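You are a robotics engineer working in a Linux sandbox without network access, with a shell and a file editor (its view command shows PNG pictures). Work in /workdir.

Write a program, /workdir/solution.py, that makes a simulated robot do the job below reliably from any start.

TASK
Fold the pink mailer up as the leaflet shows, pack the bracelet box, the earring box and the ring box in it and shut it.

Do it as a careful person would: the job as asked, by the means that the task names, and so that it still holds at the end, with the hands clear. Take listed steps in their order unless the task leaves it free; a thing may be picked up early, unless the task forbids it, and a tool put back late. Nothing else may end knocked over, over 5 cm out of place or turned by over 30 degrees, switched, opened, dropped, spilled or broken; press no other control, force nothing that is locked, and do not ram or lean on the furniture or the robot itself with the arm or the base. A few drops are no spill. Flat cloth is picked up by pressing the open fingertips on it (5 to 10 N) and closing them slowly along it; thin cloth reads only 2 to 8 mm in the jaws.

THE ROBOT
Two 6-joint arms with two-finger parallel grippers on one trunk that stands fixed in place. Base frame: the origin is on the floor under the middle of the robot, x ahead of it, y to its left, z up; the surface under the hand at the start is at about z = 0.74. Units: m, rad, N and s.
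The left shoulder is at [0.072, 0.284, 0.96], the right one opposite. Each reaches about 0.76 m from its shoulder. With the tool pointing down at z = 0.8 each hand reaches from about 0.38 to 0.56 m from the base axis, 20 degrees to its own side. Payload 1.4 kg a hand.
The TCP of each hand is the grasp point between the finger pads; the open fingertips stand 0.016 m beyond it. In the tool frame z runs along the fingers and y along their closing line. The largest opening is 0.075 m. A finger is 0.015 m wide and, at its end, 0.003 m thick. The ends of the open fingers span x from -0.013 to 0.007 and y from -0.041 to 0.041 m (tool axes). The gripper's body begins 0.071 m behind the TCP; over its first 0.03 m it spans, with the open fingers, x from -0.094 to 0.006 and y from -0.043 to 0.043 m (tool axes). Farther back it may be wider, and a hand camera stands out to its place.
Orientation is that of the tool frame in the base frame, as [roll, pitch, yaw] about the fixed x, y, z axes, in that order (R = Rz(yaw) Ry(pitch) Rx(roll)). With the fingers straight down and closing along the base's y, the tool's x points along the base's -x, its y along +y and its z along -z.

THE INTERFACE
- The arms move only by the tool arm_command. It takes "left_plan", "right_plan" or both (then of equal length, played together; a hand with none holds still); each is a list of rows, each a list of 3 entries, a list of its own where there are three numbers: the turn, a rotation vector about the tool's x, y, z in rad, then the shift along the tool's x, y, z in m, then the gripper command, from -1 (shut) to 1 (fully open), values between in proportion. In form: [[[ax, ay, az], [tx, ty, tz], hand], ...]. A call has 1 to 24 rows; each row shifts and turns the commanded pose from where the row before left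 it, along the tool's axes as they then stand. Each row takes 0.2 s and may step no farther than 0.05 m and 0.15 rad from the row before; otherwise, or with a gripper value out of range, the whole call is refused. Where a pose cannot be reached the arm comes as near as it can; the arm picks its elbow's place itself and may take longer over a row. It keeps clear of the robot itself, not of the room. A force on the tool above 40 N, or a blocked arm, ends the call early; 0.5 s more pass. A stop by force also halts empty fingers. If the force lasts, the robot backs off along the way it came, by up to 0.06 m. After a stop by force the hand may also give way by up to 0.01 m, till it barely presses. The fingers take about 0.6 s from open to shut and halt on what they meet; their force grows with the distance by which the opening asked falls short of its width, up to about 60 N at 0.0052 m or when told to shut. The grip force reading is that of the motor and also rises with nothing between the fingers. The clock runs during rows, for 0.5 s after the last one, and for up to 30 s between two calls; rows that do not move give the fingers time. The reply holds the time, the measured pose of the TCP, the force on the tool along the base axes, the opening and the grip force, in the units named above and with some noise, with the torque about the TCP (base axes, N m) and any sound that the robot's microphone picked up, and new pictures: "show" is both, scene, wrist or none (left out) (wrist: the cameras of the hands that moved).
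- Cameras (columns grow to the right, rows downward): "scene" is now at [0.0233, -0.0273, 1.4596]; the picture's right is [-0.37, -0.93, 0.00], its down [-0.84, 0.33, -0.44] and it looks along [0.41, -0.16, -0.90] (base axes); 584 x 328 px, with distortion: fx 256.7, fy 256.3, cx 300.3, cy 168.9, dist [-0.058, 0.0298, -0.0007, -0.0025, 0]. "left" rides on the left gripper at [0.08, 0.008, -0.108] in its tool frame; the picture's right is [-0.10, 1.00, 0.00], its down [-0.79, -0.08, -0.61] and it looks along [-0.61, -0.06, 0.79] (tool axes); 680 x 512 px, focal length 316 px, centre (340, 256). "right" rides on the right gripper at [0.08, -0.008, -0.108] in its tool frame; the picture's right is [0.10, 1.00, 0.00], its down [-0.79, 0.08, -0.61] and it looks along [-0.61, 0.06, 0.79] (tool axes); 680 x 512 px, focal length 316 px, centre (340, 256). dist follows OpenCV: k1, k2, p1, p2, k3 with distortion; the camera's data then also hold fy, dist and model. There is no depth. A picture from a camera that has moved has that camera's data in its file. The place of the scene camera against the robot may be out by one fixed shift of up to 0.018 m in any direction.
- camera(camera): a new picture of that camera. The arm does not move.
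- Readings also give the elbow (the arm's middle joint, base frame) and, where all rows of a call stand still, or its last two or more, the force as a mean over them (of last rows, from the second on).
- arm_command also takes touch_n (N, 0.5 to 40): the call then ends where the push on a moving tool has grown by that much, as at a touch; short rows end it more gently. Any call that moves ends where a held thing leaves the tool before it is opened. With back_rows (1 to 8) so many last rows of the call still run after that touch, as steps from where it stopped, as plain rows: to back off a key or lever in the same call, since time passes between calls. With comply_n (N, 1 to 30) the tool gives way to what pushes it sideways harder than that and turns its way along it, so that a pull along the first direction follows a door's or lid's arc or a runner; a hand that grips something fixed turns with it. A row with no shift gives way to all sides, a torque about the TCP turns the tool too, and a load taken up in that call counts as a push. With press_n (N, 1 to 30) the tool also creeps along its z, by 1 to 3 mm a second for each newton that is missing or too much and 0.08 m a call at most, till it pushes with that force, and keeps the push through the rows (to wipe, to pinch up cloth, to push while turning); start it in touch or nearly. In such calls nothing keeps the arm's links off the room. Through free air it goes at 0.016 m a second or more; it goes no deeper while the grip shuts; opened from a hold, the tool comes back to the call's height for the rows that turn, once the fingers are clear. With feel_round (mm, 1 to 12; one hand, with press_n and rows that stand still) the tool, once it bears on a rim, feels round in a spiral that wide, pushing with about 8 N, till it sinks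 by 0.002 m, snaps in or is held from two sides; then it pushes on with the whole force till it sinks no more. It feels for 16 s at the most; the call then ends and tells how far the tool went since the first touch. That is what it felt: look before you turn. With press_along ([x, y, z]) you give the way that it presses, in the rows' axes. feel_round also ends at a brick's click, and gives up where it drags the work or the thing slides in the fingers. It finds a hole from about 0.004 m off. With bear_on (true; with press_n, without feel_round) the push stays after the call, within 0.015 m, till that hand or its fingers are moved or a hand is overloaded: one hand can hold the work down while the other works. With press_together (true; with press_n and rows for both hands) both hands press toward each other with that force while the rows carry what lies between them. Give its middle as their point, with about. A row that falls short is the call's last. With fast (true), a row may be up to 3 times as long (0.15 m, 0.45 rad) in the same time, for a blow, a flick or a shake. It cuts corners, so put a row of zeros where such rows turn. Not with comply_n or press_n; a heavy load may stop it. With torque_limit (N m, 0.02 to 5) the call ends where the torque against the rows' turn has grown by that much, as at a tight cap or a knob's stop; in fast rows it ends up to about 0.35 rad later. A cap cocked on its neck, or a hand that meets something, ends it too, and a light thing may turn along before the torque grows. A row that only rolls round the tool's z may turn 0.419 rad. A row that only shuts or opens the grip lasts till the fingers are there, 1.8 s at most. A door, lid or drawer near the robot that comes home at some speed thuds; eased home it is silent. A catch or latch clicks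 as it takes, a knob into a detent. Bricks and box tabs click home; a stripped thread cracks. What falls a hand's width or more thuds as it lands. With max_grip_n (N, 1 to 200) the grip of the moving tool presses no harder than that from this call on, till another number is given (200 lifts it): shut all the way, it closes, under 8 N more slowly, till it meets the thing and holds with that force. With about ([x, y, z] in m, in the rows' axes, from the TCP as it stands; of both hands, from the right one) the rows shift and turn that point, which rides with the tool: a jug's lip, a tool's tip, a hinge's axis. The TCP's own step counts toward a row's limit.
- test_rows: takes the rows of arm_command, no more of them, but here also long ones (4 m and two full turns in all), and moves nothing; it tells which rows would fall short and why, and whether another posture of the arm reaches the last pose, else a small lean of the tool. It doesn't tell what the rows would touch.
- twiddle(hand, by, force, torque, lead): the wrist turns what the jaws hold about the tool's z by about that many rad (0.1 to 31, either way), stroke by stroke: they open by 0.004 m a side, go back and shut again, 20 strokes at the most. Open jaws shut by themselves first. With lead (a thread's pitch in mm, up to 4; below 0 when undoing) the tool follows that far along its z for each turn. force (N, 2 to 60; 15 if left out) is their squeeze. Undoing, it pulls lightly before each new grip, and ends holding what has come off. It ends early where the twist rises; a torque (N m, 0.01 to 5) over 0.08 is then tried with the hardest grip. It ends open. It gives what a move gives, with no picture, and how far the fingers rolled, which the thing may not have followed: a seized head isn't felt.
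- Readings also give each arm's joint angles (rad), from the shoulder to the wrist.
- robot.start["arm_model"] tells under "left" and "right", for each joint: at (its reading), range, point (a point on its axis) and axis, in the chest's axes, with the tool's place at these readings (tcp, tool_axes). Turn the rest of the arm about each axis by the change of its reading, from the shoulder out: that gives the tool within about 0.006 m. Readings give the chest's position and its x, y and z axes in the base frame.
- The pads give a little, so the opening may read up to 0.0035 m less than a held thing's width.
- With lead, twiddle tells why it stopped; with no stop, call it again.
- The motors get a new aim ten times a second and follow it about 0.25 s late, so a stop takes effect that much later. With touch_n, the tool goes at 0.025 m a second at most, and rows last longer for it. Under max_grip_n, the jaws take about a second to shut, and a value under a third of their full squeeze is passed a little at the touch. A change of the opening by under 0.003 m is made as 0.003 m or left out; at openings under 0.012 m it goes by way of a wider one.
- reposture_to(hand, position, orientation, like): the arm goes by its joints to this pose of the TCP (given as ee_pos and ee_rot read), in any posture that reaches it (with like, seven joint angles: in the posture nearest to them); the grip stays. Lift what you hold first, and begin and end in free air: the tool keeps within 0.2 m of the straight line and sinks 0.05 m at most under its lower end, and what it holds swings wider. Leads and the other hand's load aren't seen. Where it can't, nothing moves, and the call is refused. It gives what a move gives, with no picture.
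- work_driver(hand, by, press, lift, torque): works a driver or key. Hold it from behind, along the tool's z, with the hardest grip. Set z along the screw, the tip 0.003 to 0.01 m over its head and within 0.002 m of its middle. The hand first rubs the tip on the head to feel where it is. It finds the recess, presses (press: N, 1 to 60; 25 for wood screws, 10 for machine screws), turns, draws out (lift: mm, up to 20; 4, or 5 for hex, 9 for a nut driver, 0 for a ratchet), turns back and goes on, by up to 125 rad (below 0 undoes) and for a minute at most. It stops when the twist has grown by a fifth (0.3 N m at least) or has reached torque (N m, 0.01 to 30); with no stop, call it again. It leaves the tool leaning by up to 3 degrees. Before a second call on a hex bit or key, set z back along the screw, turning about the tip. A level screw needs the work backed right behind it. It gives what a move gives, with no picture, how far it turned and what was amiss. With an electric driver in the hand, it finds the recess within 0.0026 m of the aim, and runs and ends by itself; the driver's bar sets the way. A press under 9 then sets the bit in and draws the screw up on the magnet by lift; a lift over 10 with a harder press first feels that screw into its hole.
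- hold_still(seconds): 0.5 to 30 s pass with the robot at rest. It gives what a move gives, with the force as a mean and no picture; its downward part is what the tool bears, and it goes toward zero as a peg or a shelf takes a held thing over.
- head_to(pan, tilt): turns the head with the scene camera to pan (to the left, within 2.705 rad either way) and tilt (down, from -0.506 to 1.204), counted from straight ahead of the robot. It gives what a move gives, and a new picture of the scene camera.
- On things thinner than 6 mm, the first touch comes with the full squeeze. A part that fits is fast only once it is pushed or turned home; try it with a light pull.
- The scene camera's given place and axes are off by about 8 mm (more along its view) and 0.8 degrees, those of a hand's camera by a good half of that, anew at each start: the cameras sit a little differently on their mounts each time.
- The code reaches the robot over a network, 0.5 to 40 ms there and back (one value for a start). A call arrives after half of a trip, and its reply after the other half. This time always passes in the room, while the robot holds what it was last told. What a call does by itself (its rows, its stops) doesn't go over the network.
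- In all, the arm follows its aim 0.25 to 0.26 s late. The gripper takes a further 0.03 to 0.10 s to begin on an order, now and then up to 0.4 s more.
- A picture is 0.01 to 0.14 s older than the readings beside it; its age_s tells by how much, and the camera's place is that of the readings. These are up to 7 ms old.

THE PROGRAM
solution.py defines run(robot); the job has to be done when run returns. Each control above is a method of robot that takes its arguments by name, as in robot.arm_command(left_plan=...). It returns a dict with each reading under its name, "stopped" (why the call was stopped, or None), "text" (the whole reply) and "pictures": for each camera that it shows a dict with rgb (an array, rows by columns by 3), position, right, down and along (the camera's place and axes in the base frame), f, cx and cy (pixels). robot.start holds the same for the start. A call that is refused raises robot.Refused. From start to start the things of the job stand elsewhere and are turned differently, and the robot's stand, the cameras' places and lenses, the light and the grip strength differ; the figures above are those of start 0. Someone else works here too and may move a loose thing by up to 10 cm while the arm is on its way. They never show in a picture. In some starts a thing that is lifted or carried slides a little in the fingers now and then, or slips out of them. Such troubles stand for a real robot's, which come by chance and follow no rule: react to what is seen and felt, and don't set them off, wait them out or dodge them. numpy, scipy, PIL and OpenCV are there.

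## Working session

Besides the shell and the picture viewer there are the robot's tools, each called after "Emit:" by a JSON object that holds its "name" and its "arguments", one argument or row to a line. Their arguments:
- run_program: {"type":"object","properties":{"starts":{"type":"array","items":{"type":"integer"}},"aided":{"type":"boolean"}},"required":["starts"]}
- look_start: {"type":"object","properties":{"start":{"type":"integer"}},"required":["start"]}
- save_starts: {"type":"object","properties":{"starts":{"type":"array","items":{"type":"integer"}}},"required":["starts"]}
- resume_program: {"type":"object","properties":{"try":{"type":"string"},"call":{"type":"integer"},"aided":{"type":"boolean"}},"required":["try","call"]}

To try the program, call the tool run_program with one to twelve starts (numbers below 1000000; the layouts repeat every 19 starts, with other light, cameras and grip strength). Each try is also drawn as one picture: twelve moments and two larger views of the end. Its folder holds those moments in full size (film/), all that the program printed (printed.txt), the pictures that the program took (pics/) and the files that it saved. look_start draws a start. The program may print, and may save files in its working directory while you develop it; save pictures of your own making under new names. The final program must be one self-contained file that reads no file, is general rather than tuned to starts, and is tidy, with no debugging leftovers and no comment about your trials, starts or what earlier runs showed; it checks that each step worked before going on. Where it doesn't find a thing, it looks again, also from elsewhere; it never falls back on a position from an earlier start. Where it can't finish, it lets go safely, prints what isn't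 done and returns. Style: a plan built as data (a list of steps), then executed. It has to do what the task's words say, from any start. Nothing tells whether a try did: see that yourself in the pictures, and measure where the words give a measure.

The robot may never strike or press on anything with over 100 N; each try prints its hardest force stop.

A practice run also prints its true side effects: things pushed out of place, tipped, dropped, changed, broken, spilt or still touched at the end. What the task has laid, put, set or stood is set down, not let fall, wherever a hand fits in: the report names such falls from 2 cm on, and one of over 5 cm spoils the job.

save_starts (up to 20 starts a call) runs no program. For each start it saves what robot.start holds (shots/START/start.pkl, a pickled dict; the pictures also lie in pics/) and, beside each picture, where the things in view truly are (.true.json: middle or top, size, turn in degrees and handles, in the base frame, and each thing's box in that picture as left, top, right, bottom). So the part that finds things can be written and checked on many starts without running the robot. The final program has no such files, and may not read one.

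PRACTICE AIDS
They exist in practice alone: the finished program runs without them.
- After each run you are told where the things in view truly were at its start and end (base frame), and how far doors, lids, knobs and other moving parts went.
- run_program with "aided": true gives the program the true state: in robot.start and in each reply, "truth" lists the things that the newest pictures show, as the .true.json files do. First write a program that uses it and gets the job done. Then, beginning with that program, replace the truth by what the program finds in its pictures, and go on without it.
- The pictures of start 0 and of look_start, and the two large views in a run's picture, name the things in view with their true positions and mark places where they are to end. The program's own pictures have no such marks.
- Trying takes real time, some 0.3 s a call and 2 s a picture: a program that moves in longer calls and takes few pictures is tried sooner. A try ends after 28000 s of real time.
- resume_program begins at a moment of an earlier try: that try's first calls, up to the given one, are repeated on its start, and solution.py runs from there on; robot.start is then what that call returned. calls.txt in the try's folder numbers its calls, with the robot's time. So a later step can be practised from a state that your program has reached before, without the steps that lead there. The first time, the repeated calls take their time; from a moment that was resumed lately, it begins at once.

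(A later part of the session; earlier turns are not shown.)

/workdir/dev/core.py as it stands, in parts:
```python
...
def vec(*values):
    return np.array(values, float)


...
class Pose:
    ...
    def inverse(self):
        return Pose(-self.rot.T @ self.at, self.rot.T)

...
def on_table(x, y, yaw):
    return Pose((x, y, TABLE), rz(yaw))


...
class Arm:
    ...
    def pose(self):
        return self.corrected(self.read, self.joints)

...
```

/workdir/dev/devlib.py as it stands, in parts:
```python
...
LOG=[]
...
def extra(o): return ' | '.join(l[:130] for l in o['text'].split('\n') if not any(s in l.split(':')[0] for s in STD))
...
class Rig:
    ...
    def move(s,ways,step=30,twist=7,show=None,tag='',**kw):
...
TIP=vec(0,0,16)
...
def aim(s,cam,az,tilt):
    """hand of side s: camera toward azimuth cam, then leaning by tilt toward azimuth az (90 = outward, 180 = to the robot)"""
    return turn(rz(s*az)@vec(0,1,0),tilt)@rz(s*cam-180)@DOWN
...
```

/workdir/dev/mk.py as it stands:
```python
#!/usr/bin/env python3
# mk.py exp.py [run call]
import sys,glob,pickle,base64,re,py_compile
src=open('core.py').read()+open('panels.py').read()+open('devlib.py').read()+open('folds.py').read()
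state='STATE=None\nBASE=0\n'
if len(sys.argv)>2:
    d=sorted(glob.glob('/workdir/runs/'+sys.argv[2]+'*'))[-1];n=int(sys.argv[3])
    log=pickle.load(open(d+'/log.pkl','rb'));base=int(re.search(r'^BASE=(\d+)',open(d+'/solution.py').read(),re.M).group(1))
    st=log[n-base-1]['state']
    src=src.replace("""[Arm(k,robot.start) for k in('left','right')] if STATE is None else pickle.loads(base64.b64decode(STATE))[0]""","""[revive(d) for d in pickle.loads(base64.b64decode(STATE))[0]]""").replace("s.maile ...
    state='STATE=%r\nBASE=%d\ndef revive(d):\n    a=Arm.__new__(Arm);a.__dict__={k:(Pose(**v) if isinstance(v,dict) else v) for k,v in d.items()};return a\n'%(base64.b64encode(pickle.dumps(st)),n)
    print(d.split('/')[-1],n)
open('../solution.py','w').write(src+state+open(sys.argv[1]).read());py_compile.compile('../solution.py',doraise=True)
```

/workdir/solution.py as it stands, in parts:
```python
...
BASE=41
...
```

```bash
cd /workdir/dev; cat > e18.py <<'E'
def run(robot):
    g=Rig(robot);g.quiet=True;g.mailer=on_table(300,0,0);L,R=g.arms
    at={L:vec(10,290,0),R:vec(20,-400,0)};rot={L:aim(1,180,180,0),R:aim(-1,100,100,28)}
    def to(d,wait=3):
        o=g.move({a:[(at[a]+d,rot[a],TIP,0)]+[None]*wait for a in g.arms},step=12)
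        print(len(LOG)+BASE,d,*[x for a in g.arms for x in(g.mailer.inverse()@(a.pose@TIP)-at[a],a.force)],extra(o))
    to(vec(0,0,60));to(vec(0,0,12))
    for z in(6,3,0,-2,-4,-6): to(vec(0,0,z))
    to(vec(0,0,-6),15)
    for z in(-3,0,3,6,12): to(vec(0,0,z))
    to(vec(0,0,-3))
    for d in((-5,0),(-10,0),(-15,0),(0,0),(5,0),(10,0),(0,0),(0,7),(0,14),(0,0),(0,-7),(0,-14)): to(vec(*d,-3))
    to(vec(0,0,60))
E
./mk.py e18.py 009 15
```

```text
009_start13 15
```

Emit:
{"name": "resume_program", "arguments": {
  "try": "009_start13",
  "call": 15
}}

```text
start 13: the program ran to its end; ended at 92 s after 28 calls; force stops 0; side effects: none; picture: runs/032_start13/film.png
truly, at the start (base frame, m): pink mailer middle [0.421, 0.005, 0.741], turned -97.0 degrees; bracelet box middle [0.419, -0.299, 0.749], turned 132.0 degrees; pink mailer inside top [0.425, 0.005, 0.743], turned -97.0 degrees; earring box middle [0.318, -0.262, 0.749], turned -94.0 degrees; ring box middle [0.395, 0.36, 0.75], turned -80.0 degrees; pink mailer left front ear middle [0.35, 0.129, 0.741], turned to -0.0 degrees (shut 90.0, open 0.0); pink mailer right wall top middle [0.403, -0.152, 0.741], turned to 0.0 degrees (shut 90.0, open 0.0); pink mailer right inner wall middle [0.399, -0.185, 0.741], turned to 0.0 degrees (shut 90.0, open 0.0); pink mailer right outer wall middle [0.407, -0.118, 0.741], turned to -0.0 degrees (shut 90.0, open 0.0); pink mailer right front ear middle [0.323, -0.099, 0.741], turned to -0.0 degrees (shut 90.0, open 0.0); pink mailer front wall middle [0.335, 0.015, 0.741], turned to 0.0 degrees (shut 90.0, open 0.0); pink mailer left outer wall middle [0.436, 0.128, 0.741], turned to -0.0 degrees (shut 90.0, open 0.0); pink mailer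 left wall top middle [0.44, 0.162, 0.741], turned to 0.0 degrees (shut 90.0, open 0.0); pink mailer right back ear middle [0.493, -0.119, 0.741], turned to 0.0 degrees (shut 90.0, open 0.0); pink mailer left inner wall middle [0.444, 0.195, 0.741], turned to 0.0 degrees (shut 90.0, open 0.0); pink mailer left back ear middle [0.52, 0.109, 0.741], turned to 0.0 degrees (shut 90.0, open 0.0)
truly, at the end (base frame, m): pink mailer middle [0.421, 0.005, 0.741], turned -97.0 degrees; bracelet box middle [0.419, -0.299, 0.749], turned 132.0 degrees; pink mailer inside top [0.425, 0.005, 0.743], turned -97.0 degrees; earring box middle [0.318, -0.262, 0.749], turned -94.0 degrees; ring box middle [0.395, 0.36, 0.75], turned -80.0 degrees; pink mailer left inner wall middle [0.444, 0.195, 0.741], turned to 0.0 degrees (shut 90.0, open 0.0); pink mailer left front ear middle [0.35, 0.129, 0.741], turned to -0.0 degrees (shut 90.0, open 0.0); pink mailer left wall top middle [0.44, 0.162, 0.741], turned to 0.0 degrees (shut 90.0, open 0.0); pink mailer left outer wall middle [0.436, 0.128, 0.741], turned to -0.0 degrees (shut 90.0, open 0.0); pink mailer right inner wall middle [0.399, -0.185, 0.741], turned to 0.0 degrees (shut 90.0, open 0.0); pink mailer right wall top middle [0.403, -0.152, 0.741], turned to 0.0 degrees (shut 90.0, open 0.0); pink mailer front wall middle [0.335, 0.015, 0.741], turned to 0.0 degrees (shut 90.0, open 0.0); pink mailer left back ear middle [0.52, 0.109, 0.741], turned to 0.0 degrees (shut 90.0, open 0.0); pink mailer right outer wall middle [0.407, -0.118, 0.741], turned to -0.0 degrees (shut 90.0, open 0.0); polishing cloth middle [0.618, -0.475, 0.758], its own corners [[0.526, -0.42, 0.751], [0.524, -0.488, 0.747], [0.695, -0.509, 0.741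], [0.71, -0.409, 0.742]], 27% lying open; pink mailer right front ear middle [0.323, -0.099, 0.741], turned to -0.0 degrees (shut 90.0, open 0.0)
truly, parts that move: pink mailer left front ear turns from 90 (shut) to 0 (open) degrees: -0 at the start, -0 to -0 on the way, -0 at the end; pink mailer right wall top turns from 90 (shut) to 0 (open) degrees: 0 at the start, 0 to 0 on the way, 0 at the end; pink mailer right inner wall turns from 90 (shut) to 0 (open) degrees: 0 at the start, 0 to 0 on the way, 0 at the end; pink mailer right outer wall turns from 90 (shut) to 0 (open) degrees: -0 at the start, -0 to -0 on the way, -0 at the end; pink mailer right front ear turns from 90 (shut) to 0 (open) degrees: -0 at the start, -0 to -0 on the way, -0 at the end; pink mailer front wall turns from 90 (shut) to 0 (open) degrees: 0 at the start, 0 to 0 on the way, 0 at the end; pink mailer left outer wall turns from 90 (shut) to 0 (open) degrees: -0 at the start, -0 to -0 on the way, -0 at the end; pink mailer left wall top turns from 90 (shut) to 0 (open) degrees: 0 at the start, 0 to 0 on the way, 0 at the end
16 [ 0.  0. 60.] [ 0.3 -0.5 60.7] [ 0.4 -0.6  0.7] [-0.8 -0.8 59.1] [-2.3  2.8  0.8] 
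17 [ 0.  0. 12.] [ 0.4 -0.1 13.1] [-0.4  0.2  1.4] [-1.3 -0.8 11.6] [-1.  -0.2  1. ] 
18 [0. 0. 6.] [ 0.3 -0.1  7.2] [-0.4 -0.4  1.5] [-0.8 -1.   5.6] [-0.6  0.   2.7] 
19 [0. 0. 3.] [0.3 0.1 3.7] [-0.6 -0.7  2.5] [-1.1 -0.9  2.3] [-2.7  1.5  3.3] 
20 [0. 0. 0.] [0.7 0.2 0.9] [-1.9 -0.2  1.4] [-0.9 -0.3  1.6] [-0.2  0.6 11.5] 
21 [ 0.  0. -2.] [ 0.5 -0.2 -1.3] [-0.9 -0.2  1.4] [-0.5 -0.1  1.3] [-0.7 -2.  17.1] 
22 [ 0.  0. -4.] [ 0.4 -0.2 -1.8] [-1.  -0.1  8.1] [-0.4 -0.1  1. ] [-1.7 -2.4 21.2] 
23 [ 0.  0. -6.] [ 0.2 -0.4 -2.5] [-1.5  0.2 15.6] [-2.   1.3  0.3] [-1.4 -2.8 25.6] 
24 [ 0.  0. -6.] [ 0.2 -0.4 -2.5] [-0.3  0.8 16.4] [-2.   1.3  0.3] [-2.7 -3.4 26.5] 
25 [ 0.  0. -3.] [ 0.5 -0.1 -1.5] [ 3.3 -0.8  4.6] [-0.8  0.   1. ] [ 0.4 -4.8 18.6] 
26 [0. 0. 0.] [ 0.5 -0.1 -0.6] [ 4.3 -0.6 -2.1] [-0.5  0.1  2.2] [-0.5 -4.3  9.6] 
27 [0. 0. 3.] [ 0.2 -0.3  2.3] [ 0.6  0.  -3. ] [-0.6 -0.   2.6] [ 1.6 -3.7  1.6] 
28 [0. 0. 6.] [0.9 0.1 5.5] [ 1.8 -0.4 -2.3] [0.  0.2 4.2] [ 1.5 -2.8 -1.6] 
29 [ 0.  0. 12.] [ 0.7  0.  11.6] [-0.8  0.  -2.4] [-0.1  0.4 10. ] [ 0.6 -1.2 -1.5] 
30 [ 0.  0. -3.] [ 0.9 -0.2 -1.5] [-0.4  0.   3.5] [-0.3  0.7  1.5] [-1.7 -1.1 16.9] 
31 [-5.  0. -3.] [ 0.2  0.2 -1.3] [4.1 0.6 6.5] [-1.3  0.8  1.5] [ 1.7 -2.9 16.8] 
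32 [-10.   0.  -3.] [-0.9  0.  -1.4] [ 4.2  0.  11.5] [-2.   0.7  1.3] [ 1.9 -3.3 15.7] 
33 [-15.   0.  -3.] [-1.5 -0.1 -1.6] [ 4.8  0.  12.6] [-2.9  0.4  1.2] [ 2.5 -1.4 14.8] 
34 [ 0.  0. -3.] [ 0.8  0.2 -1.6] [-3.2 -0.7  5.1] [-0.2  0.9  1.4] [-4.  -2.5 17.3] 
35 [ 5.  0. -3.] [ 2.1  0.4 -1.4] [-4.5 -0.3  4.1] [0.4 1.2 1.2] [-4.2 -2.7 17.6] 
36 [10.  0. -3.] [ 4.9 -0.  -1.3] [-4.3  0.8  2.8] [0.8 1.  1.2] [-4.7 -3.8 19.2] 
37 [ 0.  0. -3.] [ 4.   0.4 -1.7] [ 4.4 -0.6  8.5] [-0.3  0.9  1.1] [-0.5 -3.7 17.3] 
38 [ 0.  7. -3.] [ 3.8  1.7 -1.8] [ 2.3 -2.9  5.8] [-1.3  2.9  0.7] [-2.3 -7.5 20. ] 
39 [ 0. 14. -3.] [ 3.7  3.3 -1.8] [-1.2 -3.6  6.4] [-2.4  3.7 -0.1] [-2.  -9.5 25.3] 
40 [ 0.  0. -3.] [ 3.9 -0.1 -1.5] [3.7 1.  5.4] [-0.2  0.8  1.3] [-1.3 -1.5 18. ] 
41 [ 0. -7. -3.] [ 4.  -1.3 -1.2] [3.2 3.5 5.7] [-0.5 -1.1  1.5] [-0.7  1.  14.9] 
42 [  0. -14.  -3.] [ 3.6 -2.4 -1.5] [-2.2  4.4  6.8] [-1.  -2.9  1.7] [0.1 3.4 9.6] 
43 [ 0.  0. 60.] [ 1.1  1.  59.3] [-0.1 -0.7 -2.6] [-0.3  2.  58.8] [ 0.3 -1.8 -1.5]
```

```bash
cd /workdir/dev; ls -la; wc -l *.py; cat devlib.py
```

```text
total 280
drwxr-xr-x 2 agent agent  4096 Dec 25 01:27 .
drwxr-xr-x 8 agent agent  4096 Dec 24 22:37 ..
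-rw-r--r-- 1 agent agent   806 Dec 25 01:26 ana.py
-rw-r--r-- 1 agent agent   955 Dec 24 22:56 arm1.py
-rw-r--r-- 1 agent agent  1732 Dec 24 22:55 arm2.py
-rw-r--r-- 1 agent agent  1129 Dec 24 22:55 arm3.py
-rw-r--r-- 1 agent agent  1626 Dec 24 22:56 arm4.py
-rw-r--r-- 1 agent agent   898 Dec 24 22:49 ba.py
-rw-r--r-- 1 agent agent  3715 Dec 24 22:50 ba2.py
-rw-r--r-- 1 agent agent 12505 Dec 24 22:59 core.py
-rw-r--r-- 1 agent agent   830 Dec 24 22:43 crop.py
-rw-r--r-- 1 agent agent 12380 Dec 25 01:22 devlib.py
-rwxr-xr-x 1 agent agent  2231 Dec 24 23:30 dry.py
-rw-r--r-- 1 agent agent  1022 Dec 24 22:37 e1.py
-rw-r--r-- 1 agent agent   789 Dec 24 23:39 e10.py
-rw-r--r-- 1 agent agent   852 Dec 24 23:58 e11.py
-rw-r--r-- 1 agent agent  1181 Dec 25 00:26 e12.py
-rw-r--r-- 1 agent agent   480 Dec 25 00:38 e13.py
-rw-r--r-- 1 agent agent  1470 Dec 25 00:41 e14.py
-rw-r--r-- 1 agent agent   657 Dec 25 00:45 e15.py
-rw-r--r-- 1 agent agent   750 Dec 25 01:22 e16.py
-rw-r--r-- 1 agent agent  1440 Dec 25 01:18 e17.py
-rw-r--r-- 1 agent agent   692 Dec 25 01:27 e18.py
-rw-r--r-- 1 agent agent   771 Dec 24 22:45 e2.py
-rw-r--r-- 1 agent agent  3002 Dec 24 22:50 e3.py
-rw-r--r-- 1 agent agent   821 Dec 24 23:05 e4.py
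-rw-r--r-- 1 agent agent   842 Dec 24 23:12 e5.py
-rw-r--r-- 1 agent agent   357 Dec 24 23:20 e6.py
-rw-r--r-- 1 agent agent  1078 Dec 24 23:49 e7.py
-rw-r--r-- 1 agent agent  1163 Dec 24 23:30 e8.py
-rw-r--r-- 1 agent agent   814 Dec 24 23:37 e9.py
-rwxr-xr-x 1 agent agent   120 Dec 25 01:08 flt
-rw-r--r-- 1 agent agent  5332 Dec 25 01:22 folds.py
-rw-r--r-- 1 agent agent   597 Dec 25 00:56 g1.py
-rw-r--r-- 1 agent agent   864 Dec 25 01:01 g2.py
-rw-r--r-- 1 agent agent   678 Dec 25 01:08 g3.py
-rw-r--r-- 1 agent agent  4215 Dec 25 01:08 geo.py
-rw-r--r-- 1 agent agent  1193 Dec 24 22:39 geo1.py
-rw-r--r-- 1 agent agent  1314 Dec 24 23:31 handpic.py
-rw-r--r-- 1 agent agent  1594 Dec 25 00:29 keep.py
-rw-r--r-- 1 agent agent  2381 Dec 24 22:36 kin.py
-rw-r--r-- 1 agent agent    94 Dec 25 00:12 l1.py
-rw-r--r-- 1 agent agent  1807 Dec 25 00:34 l2.py
-rw-r--r-- 1 agent agent   192 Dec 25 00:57 l3.py
-rw-r--r-- 1 agent agent   191 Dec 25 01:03 l4.py
-rw-r--r-- 1 agent agent   315 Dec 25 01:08 l5.py
-rw-r--r-- 1 agent agent   387 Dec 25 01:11 l6.py
-rw-r--r-- 1 agent agent  3311 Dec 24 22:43 lib0.py
-rwxr-xr-x 1 agent agent   720 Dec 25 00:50 loc.py
-rwxr-xr-x 1 agent agent  1150 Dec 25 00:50 mk.py
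-rwxr-xr-x 1 agent agent   104 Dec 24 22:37 mk.sh
-rw-r--r-- 1 agent agent   808 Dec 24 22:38 mont.py
-rw-r--r-- 1 agent agent  2322 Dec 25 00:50 panels.py
-rw-r--r-- 1 agent agent  1365 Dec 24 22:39 rect.py
-rw-r--r-- 1 agent agent 12007 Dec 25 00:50 sim.py
-rw-r--r-- 1 agent agent  1241 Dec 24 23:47 stiff.py
-rw-r--r-- 1 agent agent  1486 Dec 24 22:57 tip1.py
-rw-r--r-- 1 agent agent   798 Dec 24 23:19 tops.py
-rw-r--r-- 1 agent agent  5472 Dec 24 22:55 vis0.py
    17 ana.py
    14 arm1.py
    29 arm2.py
    10 arm3.py
    28 arm4.py
    22 ba.py
    59 ba2.py
   290 core.py
    17 crop.py
   184 devlib.py
    39 dry.py
    16 e1.py
    12 e10.py
    18 e11.py
    20 e12.py
     7 e13.py
    19 e14.py
     9 e15.py
    12 e16.py
    25 e17.py
    13 e18.py
    15 e2.py
    13 e3.py
    13 e4.py
    14 e5.py
     8 e6.py
    17 e7.py
    20 e8.py
    13 e9.py
    88 folds.py
    11 g1.py
    15 g2.py
    11 g3.py
    60 geo.py
    24 geo1.py
    21 handpic.py
    24 keep.py
    48 kin.py
     3 l1.py
    23 l2.py
     4 l3.py
     4 l4.py
     5 l5.py
     4 l6.py
    62 lib0.py
    16 loc.py
    13 mk.py
    16 mont.py
    39 panels.py
    19 rect.py
   138 sim.py
    21 stiff.py
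    21 tip1.py
    14 tops.py
    89 vis0.py
  1766 total

# ================= development harness
import pickle, base64, sys, time
np.set_printoptions(precision=1,suppress=True,linewidth=200)
LOG=[]
STD=('time_s','_ee_','_wrist_force','_torque','_width','_grip_force','_joint angles','_elbow','chest','head pan','joints allow','still pressing','stops so far','mean force')
def extra(o): return ' | '.join(l[:130] for l in o['text'].split('\n') if not any(s in l.split(':')[0] for s in STD))
SHORT={'left':'L','right':'R','front':'f','back':'b','ear':'e','wall':'','outer':'o','inner':'i','top':'t','lid':'lid','wing':'w','tuck':'tuck','flap':''}
def angles(o):
    T=o.get('truth',[])
    return ' '.join(sorted('%s=%.0f'%(''.join(SHORT[w] for w in t['name'].split()[2:]).replace('lidw','w'),t['now']) for t in T if 'now' in t and abs(t['now'])>1.5))+''.join(' M%.0f,%.0f,%.0f %.0f t%.0f'%(*(1e3*np.array(t['centre'])),t['yaw']+90,t['tilt']) for t in T if t['name']=='pink mailer')
KP={'left inner wall':(0,191.1),'right inner wall':(0,-191.1),'left wall top':(0,157.8),'right wall top':(0,-157.8),'left front ear':(-85.6,114.9),'right front ear':(-85.6,-114.9),'left back ear':(85.6,114.9),'right back ear':(85.6,-114.9),'front wall':(-86.5,0),'back wall':(87.3,0),'left outer wall':(0,124),'right outer wall':(0,-124)}
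def true_mailer(o):
    d={t['name']:t for t in o['truth']}
    if 'pink mailer' not in d: return None
    m=d['pink mailer'];A=[0];B=[complex(*m['centre'][:2])*1e3]
    for k,v in {'left outer wall':93.3j,'right outer wall':-93.3j,'front wall':-56.6,'back wall':56.6}.items():
        if 'pink mailer '+k in d: A.append(v);B.append(complex(*d['pink mailer '+k]['pivot'][:2])*1e3)
    a=np.array(A,complex);b=np.array(B);r=((b-b.mean())*(a-a.mean()).conj()).sum()+2e4*np.exp(1j*np.radians(m['yaw']+90));r/=abs(r);c=b.mean()-r*a.mean()
    return on_table(c.real,c.imag,np.degrees(np.angle(r)))
class Rig:
    def __init__(s,robot):
        s.robot=robot; s.mailer=on_table(0,0,0); s.quiet=False; s.tips={}; s.aims={}; s.angle={}
        s.L,s.R=s.arms=[Arm(k,robot.start) for k in('left','right')] if STATE is None else pickle.loads(base64.b64decode(STATE))[0]
        s.local=robot.start.get('local')
        if s.local: s.mailer=true_mailer(robot.start)
        if STATE is not None:
            s.mailer=pickle.loads(base64.b64decode(STATE))[1]
            for a in s.arms: a.take(robot.start)
    def call(s,name,after=None,**kw):
        o=getattr(s.robot,name)(**kw)
        if 'left_ee_pos' in o:
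            for a in s.arms: a.take(o)
        if after: after(o)
        s.angle.update({t['name'][12:]:t['now'] for t in o.get('truth',[]) if 'now' in t and o.get('pictures')})
        d={k:v for k,v in o.items() if k not in('pictures','arm_model')}
        d['cams']={c:{a:b for a,b in p.items() if a!='rgb'} for c,p in o.get('pictures',{}).items()}
        LOG.append(d); s.save(); return o
    def save(s):
        if s.local: return
        LOG[-1]['state']=[{k:(dict(at=v.at,rot=v.rot) if isinstance(v,Pose) else v) for k,v in a.__dict__.items()} for a in s.arms],dict(at=s.mailer.at,rot=s.mailer.rot)
        pickle.dump(LOG,open('log.pkl','wb'))
    def poses(s,ways,step,twist):
        """way: list of (point in mailer frame, rot in mailer frame, tool point, opening, force)"""
        out={a:[] for a in ways};Q={a:a.joints for a in ways};OP={a:a.opening for a in ways}
        for a in ways: s.aims.setdefault(a,(a.corrected(a.told,a.joints),np.zeros(3)))
        for j in range(max(map(len,ways.values()))):
            seg={};n=1
            for arm,way in ways.items():
                w=way[j] if j<len(way) else None
                if w is None: continue
                cur,f0=s.aims[arm];p,rot,tp,o2=w[:4]; f=s.mailer.rot@np.array(w[4],float) if len(w)>4 else np.zeros(3); tp=np.array(tp,float); OP[arm]=OP[arm] if o2 is None else o2
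                rot=cur.rot if rot is None else s.mailer.rot@rot
                p0=cur@tp; p=p0 if p is None else s.mailer@p; a=log_rot(rot@cur.rot.T);seg[arm]=cur,f0,f,tp,p0,p,a
                n=int(max(n,np.ceil((np.linalg.norm(p-p0)+np.radians(np.linalg.norm(a))*np.linalg.norm(tp))/step-1e-3),np.ceil(np.linalg.norm(a)/twist-1e-3),np.ceil(np.linalg.norm(f-f0)/6)))
            for arm in ways:
                if arm not in seg: out[arm]+=[(out[arm][-1][0] if out[arm] else arm.told,OP[arm])]*n;continue
                cur,f0,f,tp,p0,p,a=seg[arm]
                for i in range(1,n+1):
                    R=exp_rot(a*i/n)@cur.rot; g=Pose(p0+(p-p0)*i/n-R@tp,R)
                    q,e=arm.solve(g,Q[arm]);Q[arm]=q
                    if e>1: print('   IK miss',arm.side,round(e),q)
                    _,P,A=arm.chain(q);dq=np.degrees(np.cross(A,(g@tp-P)/1e3)@(f0+(f-f0)*i/n)/KJ)
                    out[arm].append((arm.chain(q+dq)[0],OP[arm]))
                s.aims[arm]=g,f; s.tips[arm]=(tp,s.mailer.inverse()@p)
        return out
    def move(s,ways,step=30,twist=7,show=None,tag='',**kw):
        P=s.poses(ways,step,twist);n=len(next(iter(P.values())))
        for i in range(0,n,24):
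            args=dict(kw)
            for a in P:
                rows=[]
                for pose,op in P[a][i:i+24]:
                    d=a.told.inverse()@pose; rows.append([np.radians(log_rot(d.rot)).tolist(),(d.at/1e3).tolist(),float(op/37.5-1)]); a.told,a.opening=pose,op
                args[a.side+'_plan']=rows
                if 'press_n' in kw: args['press_along']=(a.told.rot.T@-UP).tolist()
            if show and i+24>=n: args['show']=show
            def after(o):
                for a in s.arms:
                    if o['stopped']: a.told=a.read; s.aims.pop(a,None); a.stale=True
            o=s.call('arm_command',after,**args); ex=extra(o)
            if not s.quiet and (i+24>=n or o['stopped']) or ex:
                line='%d %s'%(len(LOG)+BASE,tag)
                for a in P:
                    tp,goal=s.tips.get(a,(vec(0,0,16),0)); at=s.mailer.inverse()@(a.pose@tp)
                    I=lambda v:','.join('%d'%round(x) for x in v);line+=' %s(%s) e(%s) F(%s) w%.0f'%(a.side[0],I(at),I(at-goal),I(s.mailer.rot.T@a.force),a.width)
                print(line,angles(o) if 'show' in args or s.local else '',ex,s.local.contacts() if s.local else '')
            if o['stopped'] or 'out of reach' in ex:
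                if 'out of reach' in ex and not s.local: raise Trouble('short')
                break
        return o
    def resync(s,*arms):
        if s.local: return
        for a in arms:
            a.told=a.read;a.stale=False;s.aims.pop(a,None);t=time.time()
            o=s.call('reposture_to',hand=a.side,position=(a.told.at/1e3).tolist(),orientation=Rotation.from_matrix(a.told.rot).as_euler('xyz').tolist(),like=np.insert(np.radians(a.joints),2,0).tolist())
            print('resync',a.side,o['time_s'],a.read.change_to(a.told),extra(o))
    def go(s,arm,*way,**kw): return s.move({arm:way},**kw)
    def track(s):
        o=s.robot.reply() if s.local else s.look()
        if true_mailer(o): s.mailer=true_mailer(o)
        s.angle.update({t['name'][12:]:t['now'] for t in o['truth'] if 'now' in t})
    def look(s,cam='scene',track=True):
        o=s.call('camera',camera=cam); print(len(LOG)+BASE,'look',angles(o))
        if track and 'dry' not in o and true_mailer(o): s.mailer=true_mailer(o); s.save()
        return o
    def calibrate(s):
        s.mailer=true_mailer(s.robot.start); s.quiet=True
        blank=s.mailer; c=blank@(40,0,0); s.mailer=on_table(min(c[0],380),c[1]/3,0)
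        park=lambda a:((-120,a.sign*380,240),DOWN,TIP,75)
        s.move({a:[park(a)] for a in s.arms})
        for a in s.arms:
            g=a.sign;sights=[]
            for p,tilt,lean,roll in [((0,60,150),0,0,0),((20,120,110),40,-10,0),((-40,60,130),10,-25,-70),((-10,30,130),0,0,-30),((-20,60,120),25,-5,70),((-30,80,100),30,-30,10)]:
                o=s.go(a,(vec(*p)*(1,g,1),ry(lean)@rx(-g*tilt)@rz(g*roll)@DOWN,TIP,75),None,show='wrist')
                if 'dry' in o: continue
                v=View(o['pictures'][a.side]); f=camera_from_blank(v,blank.inverse()@a.camera(a.pose))
                if f is None: print('no fit');continue
                sights.append((v,a.read,a.joints,a.width,*f,find_fingertips(v,v.project(fingertips(a.width),a.mount))))
                r=a.calibrate(sights,blank)
            print(a.side,'cal',len(sights) and round(r,2),a.errors)
            s.go(a,park(a))
        s.mailer=blank; s.quiet=False; s.save()
TIP=vec(0,0,16)
def finger(side,w,x=0): return vec(x,side*w/2,16)
def park(g,*arms): g.move({a:[(g.mailer.inverse()@vec(250,a.sign*380,960),g.mailer.rot.T@DOWN,TIP,75)] for a in arms},step=40)
def bye(g): g.robot.head_to(pan=2.5,tilt=0)
def pinch(g,arm,c,u,T0,r,phi=42,a=2,grip=12,show=None,N=10):
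    u=vec(*u,0);c=vec(*c,0)-a*u;B=int(np.sign(T0[:,1]@u));k=np.cross(u,UP)
    T=lambda phi: turn(k,phi)@T0
    w=min(75,r+a+7);A=lambda w: finger(-B,w);up=-T0[:,2];F=(0,0,-N)
    g.go(arm,(c+40*up,T(-2.5),A(w),w),(c+8*UP,None,A(w),w),tag='above')
    g.go(arm,(c+3*UP,None,A(w),w),(c+2*UP,None,A(w),w,F),None,step=3,tag='press',show=show)
    g.go(arm,(c+2*UP,None,A(w),0,F),None,None,None,None,tag='shut',max_grip_n=grip)
    c=c+u*(w-r-a)/2;w=r+a
    g.go(arm,(c+2*UP,T(phi),A(w),0,F),twist=4,tag='roll',show=show)
    g.go(arm,(c+2*UP,None,A(w),75,F),None,None,(c+6*UP,None,A(w),75),(c+30*up,T(phi/3),A(w),75),(c+60*up,T(0),A(w),75),tag='off',max_grip_n=200)
def drag(g,x,y,yaw=0,N=8):
    up=g.angle.get('back wall',0)>20;T=lambda a: aim(a.sign,100,100,28) if up else aim(a.sign,140,110,22);M0=g.mailer;X=0 if up else np.clip(385-(M0.at[0]+x)/2,-30,85);M1=on_table(x,y,yaw);D=M0.change_to(M1);n=int(np.ceil(max(np.linalg.norm(D[:3])/15,abs(D[5])/5,1)))
    g.move({a:[((X,a.sign*75,60),T(a),TIP,0),((X,a.sign*75,12),None,TIP,0)] for a in g.arms})
    g.move({a:[((X,a.sign*75,6),None,TIP,0),((X,a.sign*75,5),None,TIP,0,(0,0,-N))] for a in g.arms},step=3,tag='press')
    ways={}
    for a in g.arms:
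        P=[M0.inverse()@M0.nudged(D*i/n) for i in range(n+1)];p=vec(X,a.sign*75,5)
        ways[a]=[(q@p,q.rot@T(a),TIP,0,-N*UP+.35*N*unit(q@p-q0@p)) for q0,q in zip(P,P[1:])]+[(P[-1]@p,None,TIP,0,-N*UP)]
    g.move(ways,tag='drag');g.mailer=M1
    g.move({a:[((X,a.sign*75,9),None,TIP,0),((X,a.sign*100,80),None,TIP,0)] for a in g.arms})

def face(c,u,roll,r,th,w,down=0,pitch=0,off=0):
    u=vec(*u,0);c=vec(*c,1.5-down);k=np.cross(u,UP);d=turn(k,th)@u
    return (c+r*d+off*np.cross(k,d),turn(k,th-90)@rz(roll)@ry(-pitch)@DOWN,TIP,w)
def now(o,name):
    return next((t['now'] for t in o.get('truth',[]) if t['name']=='pink mailer '+name),None)
KJ=vec(100,250,100,20,17,10)
def load(g,a):
    """force at the tool point from the joints' lag, mailer axes"""
    q=a.joints.copy()
    for _ in range(6):
        b,P,A=a.chain(q);q=q+np.linalg.solve(np.r_[np.radians(np.cross(A,b.at-P)).T,A.T],b.change_to(a.told))
    b,P,A=a.chain(a.joints);J=np.cross(A,(b@g.tips[a][0]-P)/1e3);tau=KJ*np.radians(q-a.joints);W=1/vec(1,2,1.5,.2,.15,.1)
    return g.mailer.rot.T@np.linalg.lstsq(J*W[:,None],tau*W,rcond=None)[0]
def aim(s,cam,az,tilt):
    """hand of side s: camera toward azimuth cam, then leaning by tilt toward azimuth az (90 = outward, 180 = to the robot)"""
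    return turn(rz(s*az)@vec(0,1,0),tilt)@rz(s*cam-180)@DOWN
def arc(c,u,r,a,off=0):
    u=vec(*u,0);a=np.radians(a)
    return vec(*c,1.5)+r*(np.cos(a)*u+np.sin(a)*UP)+off*(np.sin(a)*u-np.cos(a)*UP)
def ip(a,*pairs): return float(np.interp(a,pairs[::2],pairs[1::2]))

def nrm(u,a,F,radial=0):
    """force along the panel's normal at fold angle a, plus some toward the crease"""
    u=vec(*u,0);a=np.radians(a);return F*(np.cos(a)*UP-np.sin(a)*u)-radial*(np.cos(a)*u+np.sin(a)*UP)
def moment(a,k,rest=0): return k*max(0,a-max(rest,.565*a-7))

def against(name,angles,point,rot,force=(0,0,0),opening=0,finger_side=0):
    """a fingertip against the outer face of a panel, at a point of the flat blank"""
    P=unfold(angles)[name];n=rot.T@P.rot[:,2]
    tip=finger(finger_side,opening+3) if finger_side else TIP
    return (P@(*point,-6*abs(n[0])-(1.5 if finger_side else 3)*abs(n[1])),rot,tip,opening,P.rot@np.array(force,float))
def hold(g,H,x,y,T,N=13):
    up=-T[:,2];p=vec(x,y,3+6*abs(T[2,0])+3*abs(T[2,1]));g.held=(H,p,T,N)
    return [(p+90*up,T,TIP,0),(p+5*UP,T,TIP,0),(p+2*UP,T,TIP,0),(p,T,TIP,0,(0,0,-N))]
def unhold(g):
    H,p,T,N=g.held;g.held=None;return [(p+3*UP,T,TIP,0),(p-40*T[:,2],T,TIP,0)]
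```

```bash
cd /workdir/dev; cat folds.py; cat panels.py
```

```text
SHOW='both'
def sweep(g,P,T,stops,by=10,tag='to',step=10):
    last=stops[0]
    for top in stops[1:]:
        n=max(1,round(abs(top-last)/by));W=[T(a) for a in np.linspace(last,top,n+1)[1:]];ways={P:W}
        if getattr(g,'held',None):
            H,p,R,N=g.held;ways[H]=[(p,R,TIP,0,vec(-BRACE*w[4][0],-BRACE*w[4][1],-N)) for w in W]
        g.move(ways,step=step,tag='%s%d'%(tag,top),show=SHOW);last=top
BRACE=.9
def back_fold(g,P,H):
    s=P.sign
    g.go(H,*hold(g,H,-12,s*-15,aim(-s,90,HAZ,HT)),step=20,tag='hold')
    S=aim(s,180,90,54)
    g.go(P,((180,s*160,70),S,TIP,0),((180,s*145,5),S,TIP,0))
    g.go(P,((178,s*100,5),S,TIP,0,(0,-s,0)),step=6,tag='under',show=SHOW)
    def T(a,f=1):
        r=ip(a,20,118,50,R1,130,R2)
        return against('back wall',{'back wall':a},(56.6+r,s*ip(a,5,95,20,88,40,68)),aim(s,180,ip(a,30,90,90,85,130,90),ip(a,5,56,15,72)),(0,0,f*(.6+moment(a,6.5)/r)))
    sweep(g,P,T,(0,20,50,90,134),7,'to');sweep(g,P,lambda a:T(a,0),(134,60),15,'back',20)
    g.go(P,(T(60)[0]+(10,s*100,0),None,TIP,0),tag='out')
HAZ,HT,R1,R2=132,34,70,64
def front_pinch(g,P):
    pinch(g,P,(-56.6,P.sign*45),(-1,0),aim(P.sign,90,90,18),60.2,show=SHOW)
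def front_fold(g,P,H):
    s=P.sign;Y=s*40;a0=g.angle.get('front wall',15)
    g.go(H,*hold(g,H,28,-s*22,aim(-s,120,100,32)),step=20,tag='hold')
    def T(a,f=1):
        F=f*moment(a,6.5,a0)/ip(a,60,60,85,48);R=aim(s,90,ip(a,20,160,90,135),ip(a,20,18,90,40))
        p,_,_,_,n=against('front wall',{'front wall':a},(-56.6-48,Y),R,(0,0,F));k=ip(a,20,1,80,0)
        edge=arc((-56.6,Y),(-1,0),60,a)+(-3,0,-min(12,60*np.sin(np.radians(a))-3))
        return (p+k*(edge-p),R,TIP,0,n+(f*ip(a,20,3,60,2,100,1.5),0,0))
    p,S=T(a0)[:2]
    g.go(P,(p+(-9,0,90),S,TIP,0),(p+(-9,0,1),S,TIP,0),tag='at',show=SHOW)
    sweep(g,P,T,(a0-8,45,90,140),8);sweep(g,P,lambda a:T(a,0),(140,55),15,'back',20)
    g.go(P,(T(55)[0]+(-15,s*30,60),None,TIP,0),tag='out')
def ear_fold(g,P,H,end,top=163):
    s=P.sign;e=1 if end=='back' else -1;wall=end+' wall';ear='%s %s ear'%(P.side,end);w0=g.angle[wall];b0=g.angle.get(ear,0)
    def T(b,f=1):
        r=ip(b,0,42,60,41);F=f*moment(b,2.0,b0)/r;w=w0+F*np.cos(np.radians(b))*ip(b,60,30,120,14)/6.5
        R=aim(s,ip(b,0,255,60,240),ip(b,0,105,100,120,160,130),40) if e>0 else aim(s,265,ip(b,0,60,80,85),40)
        return against(ear,{wall:w,ear:b},(e*(56.6+ip(b,0,24,60,18,160,12)),s*(89.8+r)),R,(0,0,F))
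    p,S=T(b0-25)[:2]
    g.go(P,(p+(0,s*50,50),S,TIP,0),(p+(0,s*25,2),S,TIP,0),(p+(0,0,2),S,TIP,0),tag='at',show=SHOW)
    sweep(g,P,T,(b0-25,45,90,135,top),12);sweep(g,P,lambda b:T(b,0),(top,65),20,'back',20)
    g.go(P,(T(65)[0]+(0,s*50,70),None,TIP,0),tag='out',show=SHOW)
def side_pinch(g,P):
    s=P.sign;pinch(g,P,(0,s*161),(0,s),aim(s,180,180,PT),57.8,show=SHOW)
PT=10
def side_path(g,P):
    s=P.sign;n=P.side;i0=g.angle.get(n+' inner wall',15)
    def T(a):
        """a: direction of the inner wall, 0 flat, 270 home"""
        o=ip(a,i0,0,60,30,105,60,150,88,170,90);t=ip(a,i0,0,60,7,105,15,150,27,190,48,270,90);A={n+' outer wall':o,n+' wall top':t,n+' inner wall':a-o-t}
        lean=ip(a,30,54,100,45,150,25,200,22,250,6,270,0);R=turn((1,0,0),-s*lean)@ry(-ip(a,30,0,150,22))@DOWN
        rho=ip(a,30,50,100,44,180,42,270,40);F=ip(a,i0,0,60,1.5,170,2,230,1,270,0)
        p=against(n+' inner wall',A,(-6,s*(161+rho)),R,(0,0,F),0,-s)
        w=min(ip(a,70,0,140,75),max(0,(96.3+ip(a,170,16,200,0)-abs(p[0][1]))/np.cos(np.radians(lean))-3) if a>150 else 99)
        return against(n+' inner wall',A,(-6,s*(161+rho)),R,(0,0,F),w,-s)
    return T,i0
def side_raise(g,P,H):
    s=P.sign;T,i0=side_path(g,P)
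    g.go(H,*hold(g,H,-5,-s*35,aim(-s,100,95,27),10),step=20,tag='hold')
    S=T(i0)[1];p=vec(-6,s*224,5)
    g.go(P,(p+(0,s*10,60),S,TIP,0),(p,S,TIP,0),(p-(0,s*14,0),S,TIP,0,(0,-s,0)),step=15,tag='at',show=SHOW)
    sweep(g,P,T,(i0+5,60,105,150,174),8)
def side_close(g,P):
    T,_=side_path(g,P);sweep(g,P,T,(174,200,230,262),6,step=5)
    p=T(268);g.go(P,(p[0]+(0,P.sign*5,0),p[1],TIP,0),None,None,None,max_grip_n=25,tag='squeeze',show=SHOW)
    g.go(P,(None,None,TIP,30),None,None,(p[0]-90*p[1][:,2]+(0,P.sign*5,0),None,TIP,30),max_grip_n=200,tag='off',show=SHOW)
def ear_press(g,H):
    s=H.sign;R=aim(s,270,90,40);w0=[g.angle[e+' wall'] for e in('front','back')]
    def T(k,lift=0,N=0):
        A={e+' wall':w+k*(90-w) for e,w in zip(('front','back'),w0)};A.update({'%s %s ear'%(H.side,e):90 for e in('front','back')});U=unfold(A)
        f,b=(U['%s %s ear'%(H.side,e)]@(x*104.5,s*131.5,1.5) for e,x in(('front',-1),('back',1)))
        return (vec((f[0]+b[0])/2,s*78,(f[2]+b[2])/2+4+lift),R,TIP,min(75,b[0]-f[0]-5),(0,0,-N))
    g.go(H,T(0,70),T(0,8),tag='over',show=SHOW)
    g.go(H,T(0,0,4),*[T(k,0,4+8*k) for k in np.linspace(0,1,5)],None,step=4,tag='press',show=SHOW);g.pressed=T
def ear_release(g,H):
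    T=g.pressed;g.go(H,T(1,2),T(.8,20),T(.8,80),tag='rel',show=SHOW)
def ready(g,*arms,show=None):
    g.move({a:[((-10,a.sign*200,130),None,TIP,None),((-10,a.sign*215,150),aim(a.sign,180,90,25),TIP,None)] for a in arms},step=40,show=show)
    g.resync(*[a for a in arms if getattr(a,'stale',0)])
def shift(g,x,y,yaw):
    for _ in range(3):
        g.track();d=g.mailer.change_to(on_table(x,y,yaw))
        if np.hypot(*d[:2])<8 and abs(d[5])<3.5: return
        drag(g,x,y,yaw,10)
    g.track()
# ---------------------------------------------------------------- the mailer's panels
# name: (parent, a point of its crease, the way it points when flat, outline when flat)
def sheet(x0, x1, y0, y1):
    return [(x0, y0), (x1, y0), (x1, y1), (x0, y1)]


def mailer_panels():
    ear = [(59.3, 89.8), (114.7, 89.8), (112.7, 117), (99, 141.5), (62, 141.5), (59.3, 138.5)]
    wing = [(120, 81.7), (219.7, 81.7), (201.6, 133.3), (165.8, 133.2), (153.6, 126.1), (140.4, 116.5),
            (129.3, 105.7), (122.2, 94.4)]
    tuck = [(227.4, 77), (261.3, 77), (270.6, 73.6), (277.1, 67.7), (281.1, 58.6)]
    panels = {'base': (None, (0, 0), (1, 0), sheet(-56.6, 56.6, -93.3, 93.3)),
              'front wall': ('base', (-56.6, 0), (-1, 0), sheet(-116.8, -56.6, -89.8, 89.8)),
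              'back wall': ('base', (56.6, 0), (1, 0), sheet(56.6, 117.5, -89.8, 89.8)),
              'lid': ('back wall', (117.5, 0), (1, 0), sheet(117.5, 227.4, -81.7, 81.7)),
              'tuck flap': ('lid', (227.4, 0), (1, 0), tuck + [(x, -y) for x, y in tuck[::-1]])}
    for side, s in (('left', 1), ('right', -1)):
        for name, parent, crease, outline in (
                ('front ear', 'front wall', (-87, 89.8), [(-x, y) for x, y in ear]),
                ('back ear', 'back wall', (87, 89.8), ear),
                ('lid wing', 'lid', (170, 81.7), wing),
                ('outer wall', 'base', (0, 93.3), sheet(-57.4, 57.4, 93.3, 154.3)),
                ('wall top', side + ' outer wall', (0, 154.3), sheet(-53.7, 53.7, 154.3, 161)),
                ('inner wall', side + ' wall top', (0, 161), [(-53.7, 161), (53.7, 161), (50.7, 218.8), (-50.7, 218.8)])):
            panels[side + ' ' + name] = (parent, (crease[0], s * crease[1]), (0, s), [(x, s * y) for x, y in outline])
    return {name: (parent, vec(*crease, CARD / 2), vec(*way, 0), np.array(outline, float))
            for name, (parent, crease, way, outline) in panels.items()}


PANELS = mailer_panels()


def unfold(angles):
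    """Each panel's pose in the mailer's frame, for these crease angles."""
    poses = {}
    for name, (parent, crease, way, _) in PANELS.items():
        rot = turn(np.cross(way, UP), angles.get(name, 0.0))
        poses[name] = poses[parent] @ Pose(crease - rot @ crease, rot) if parent else Pose((0, 0, 0), np.eye(3))
    return poses
```

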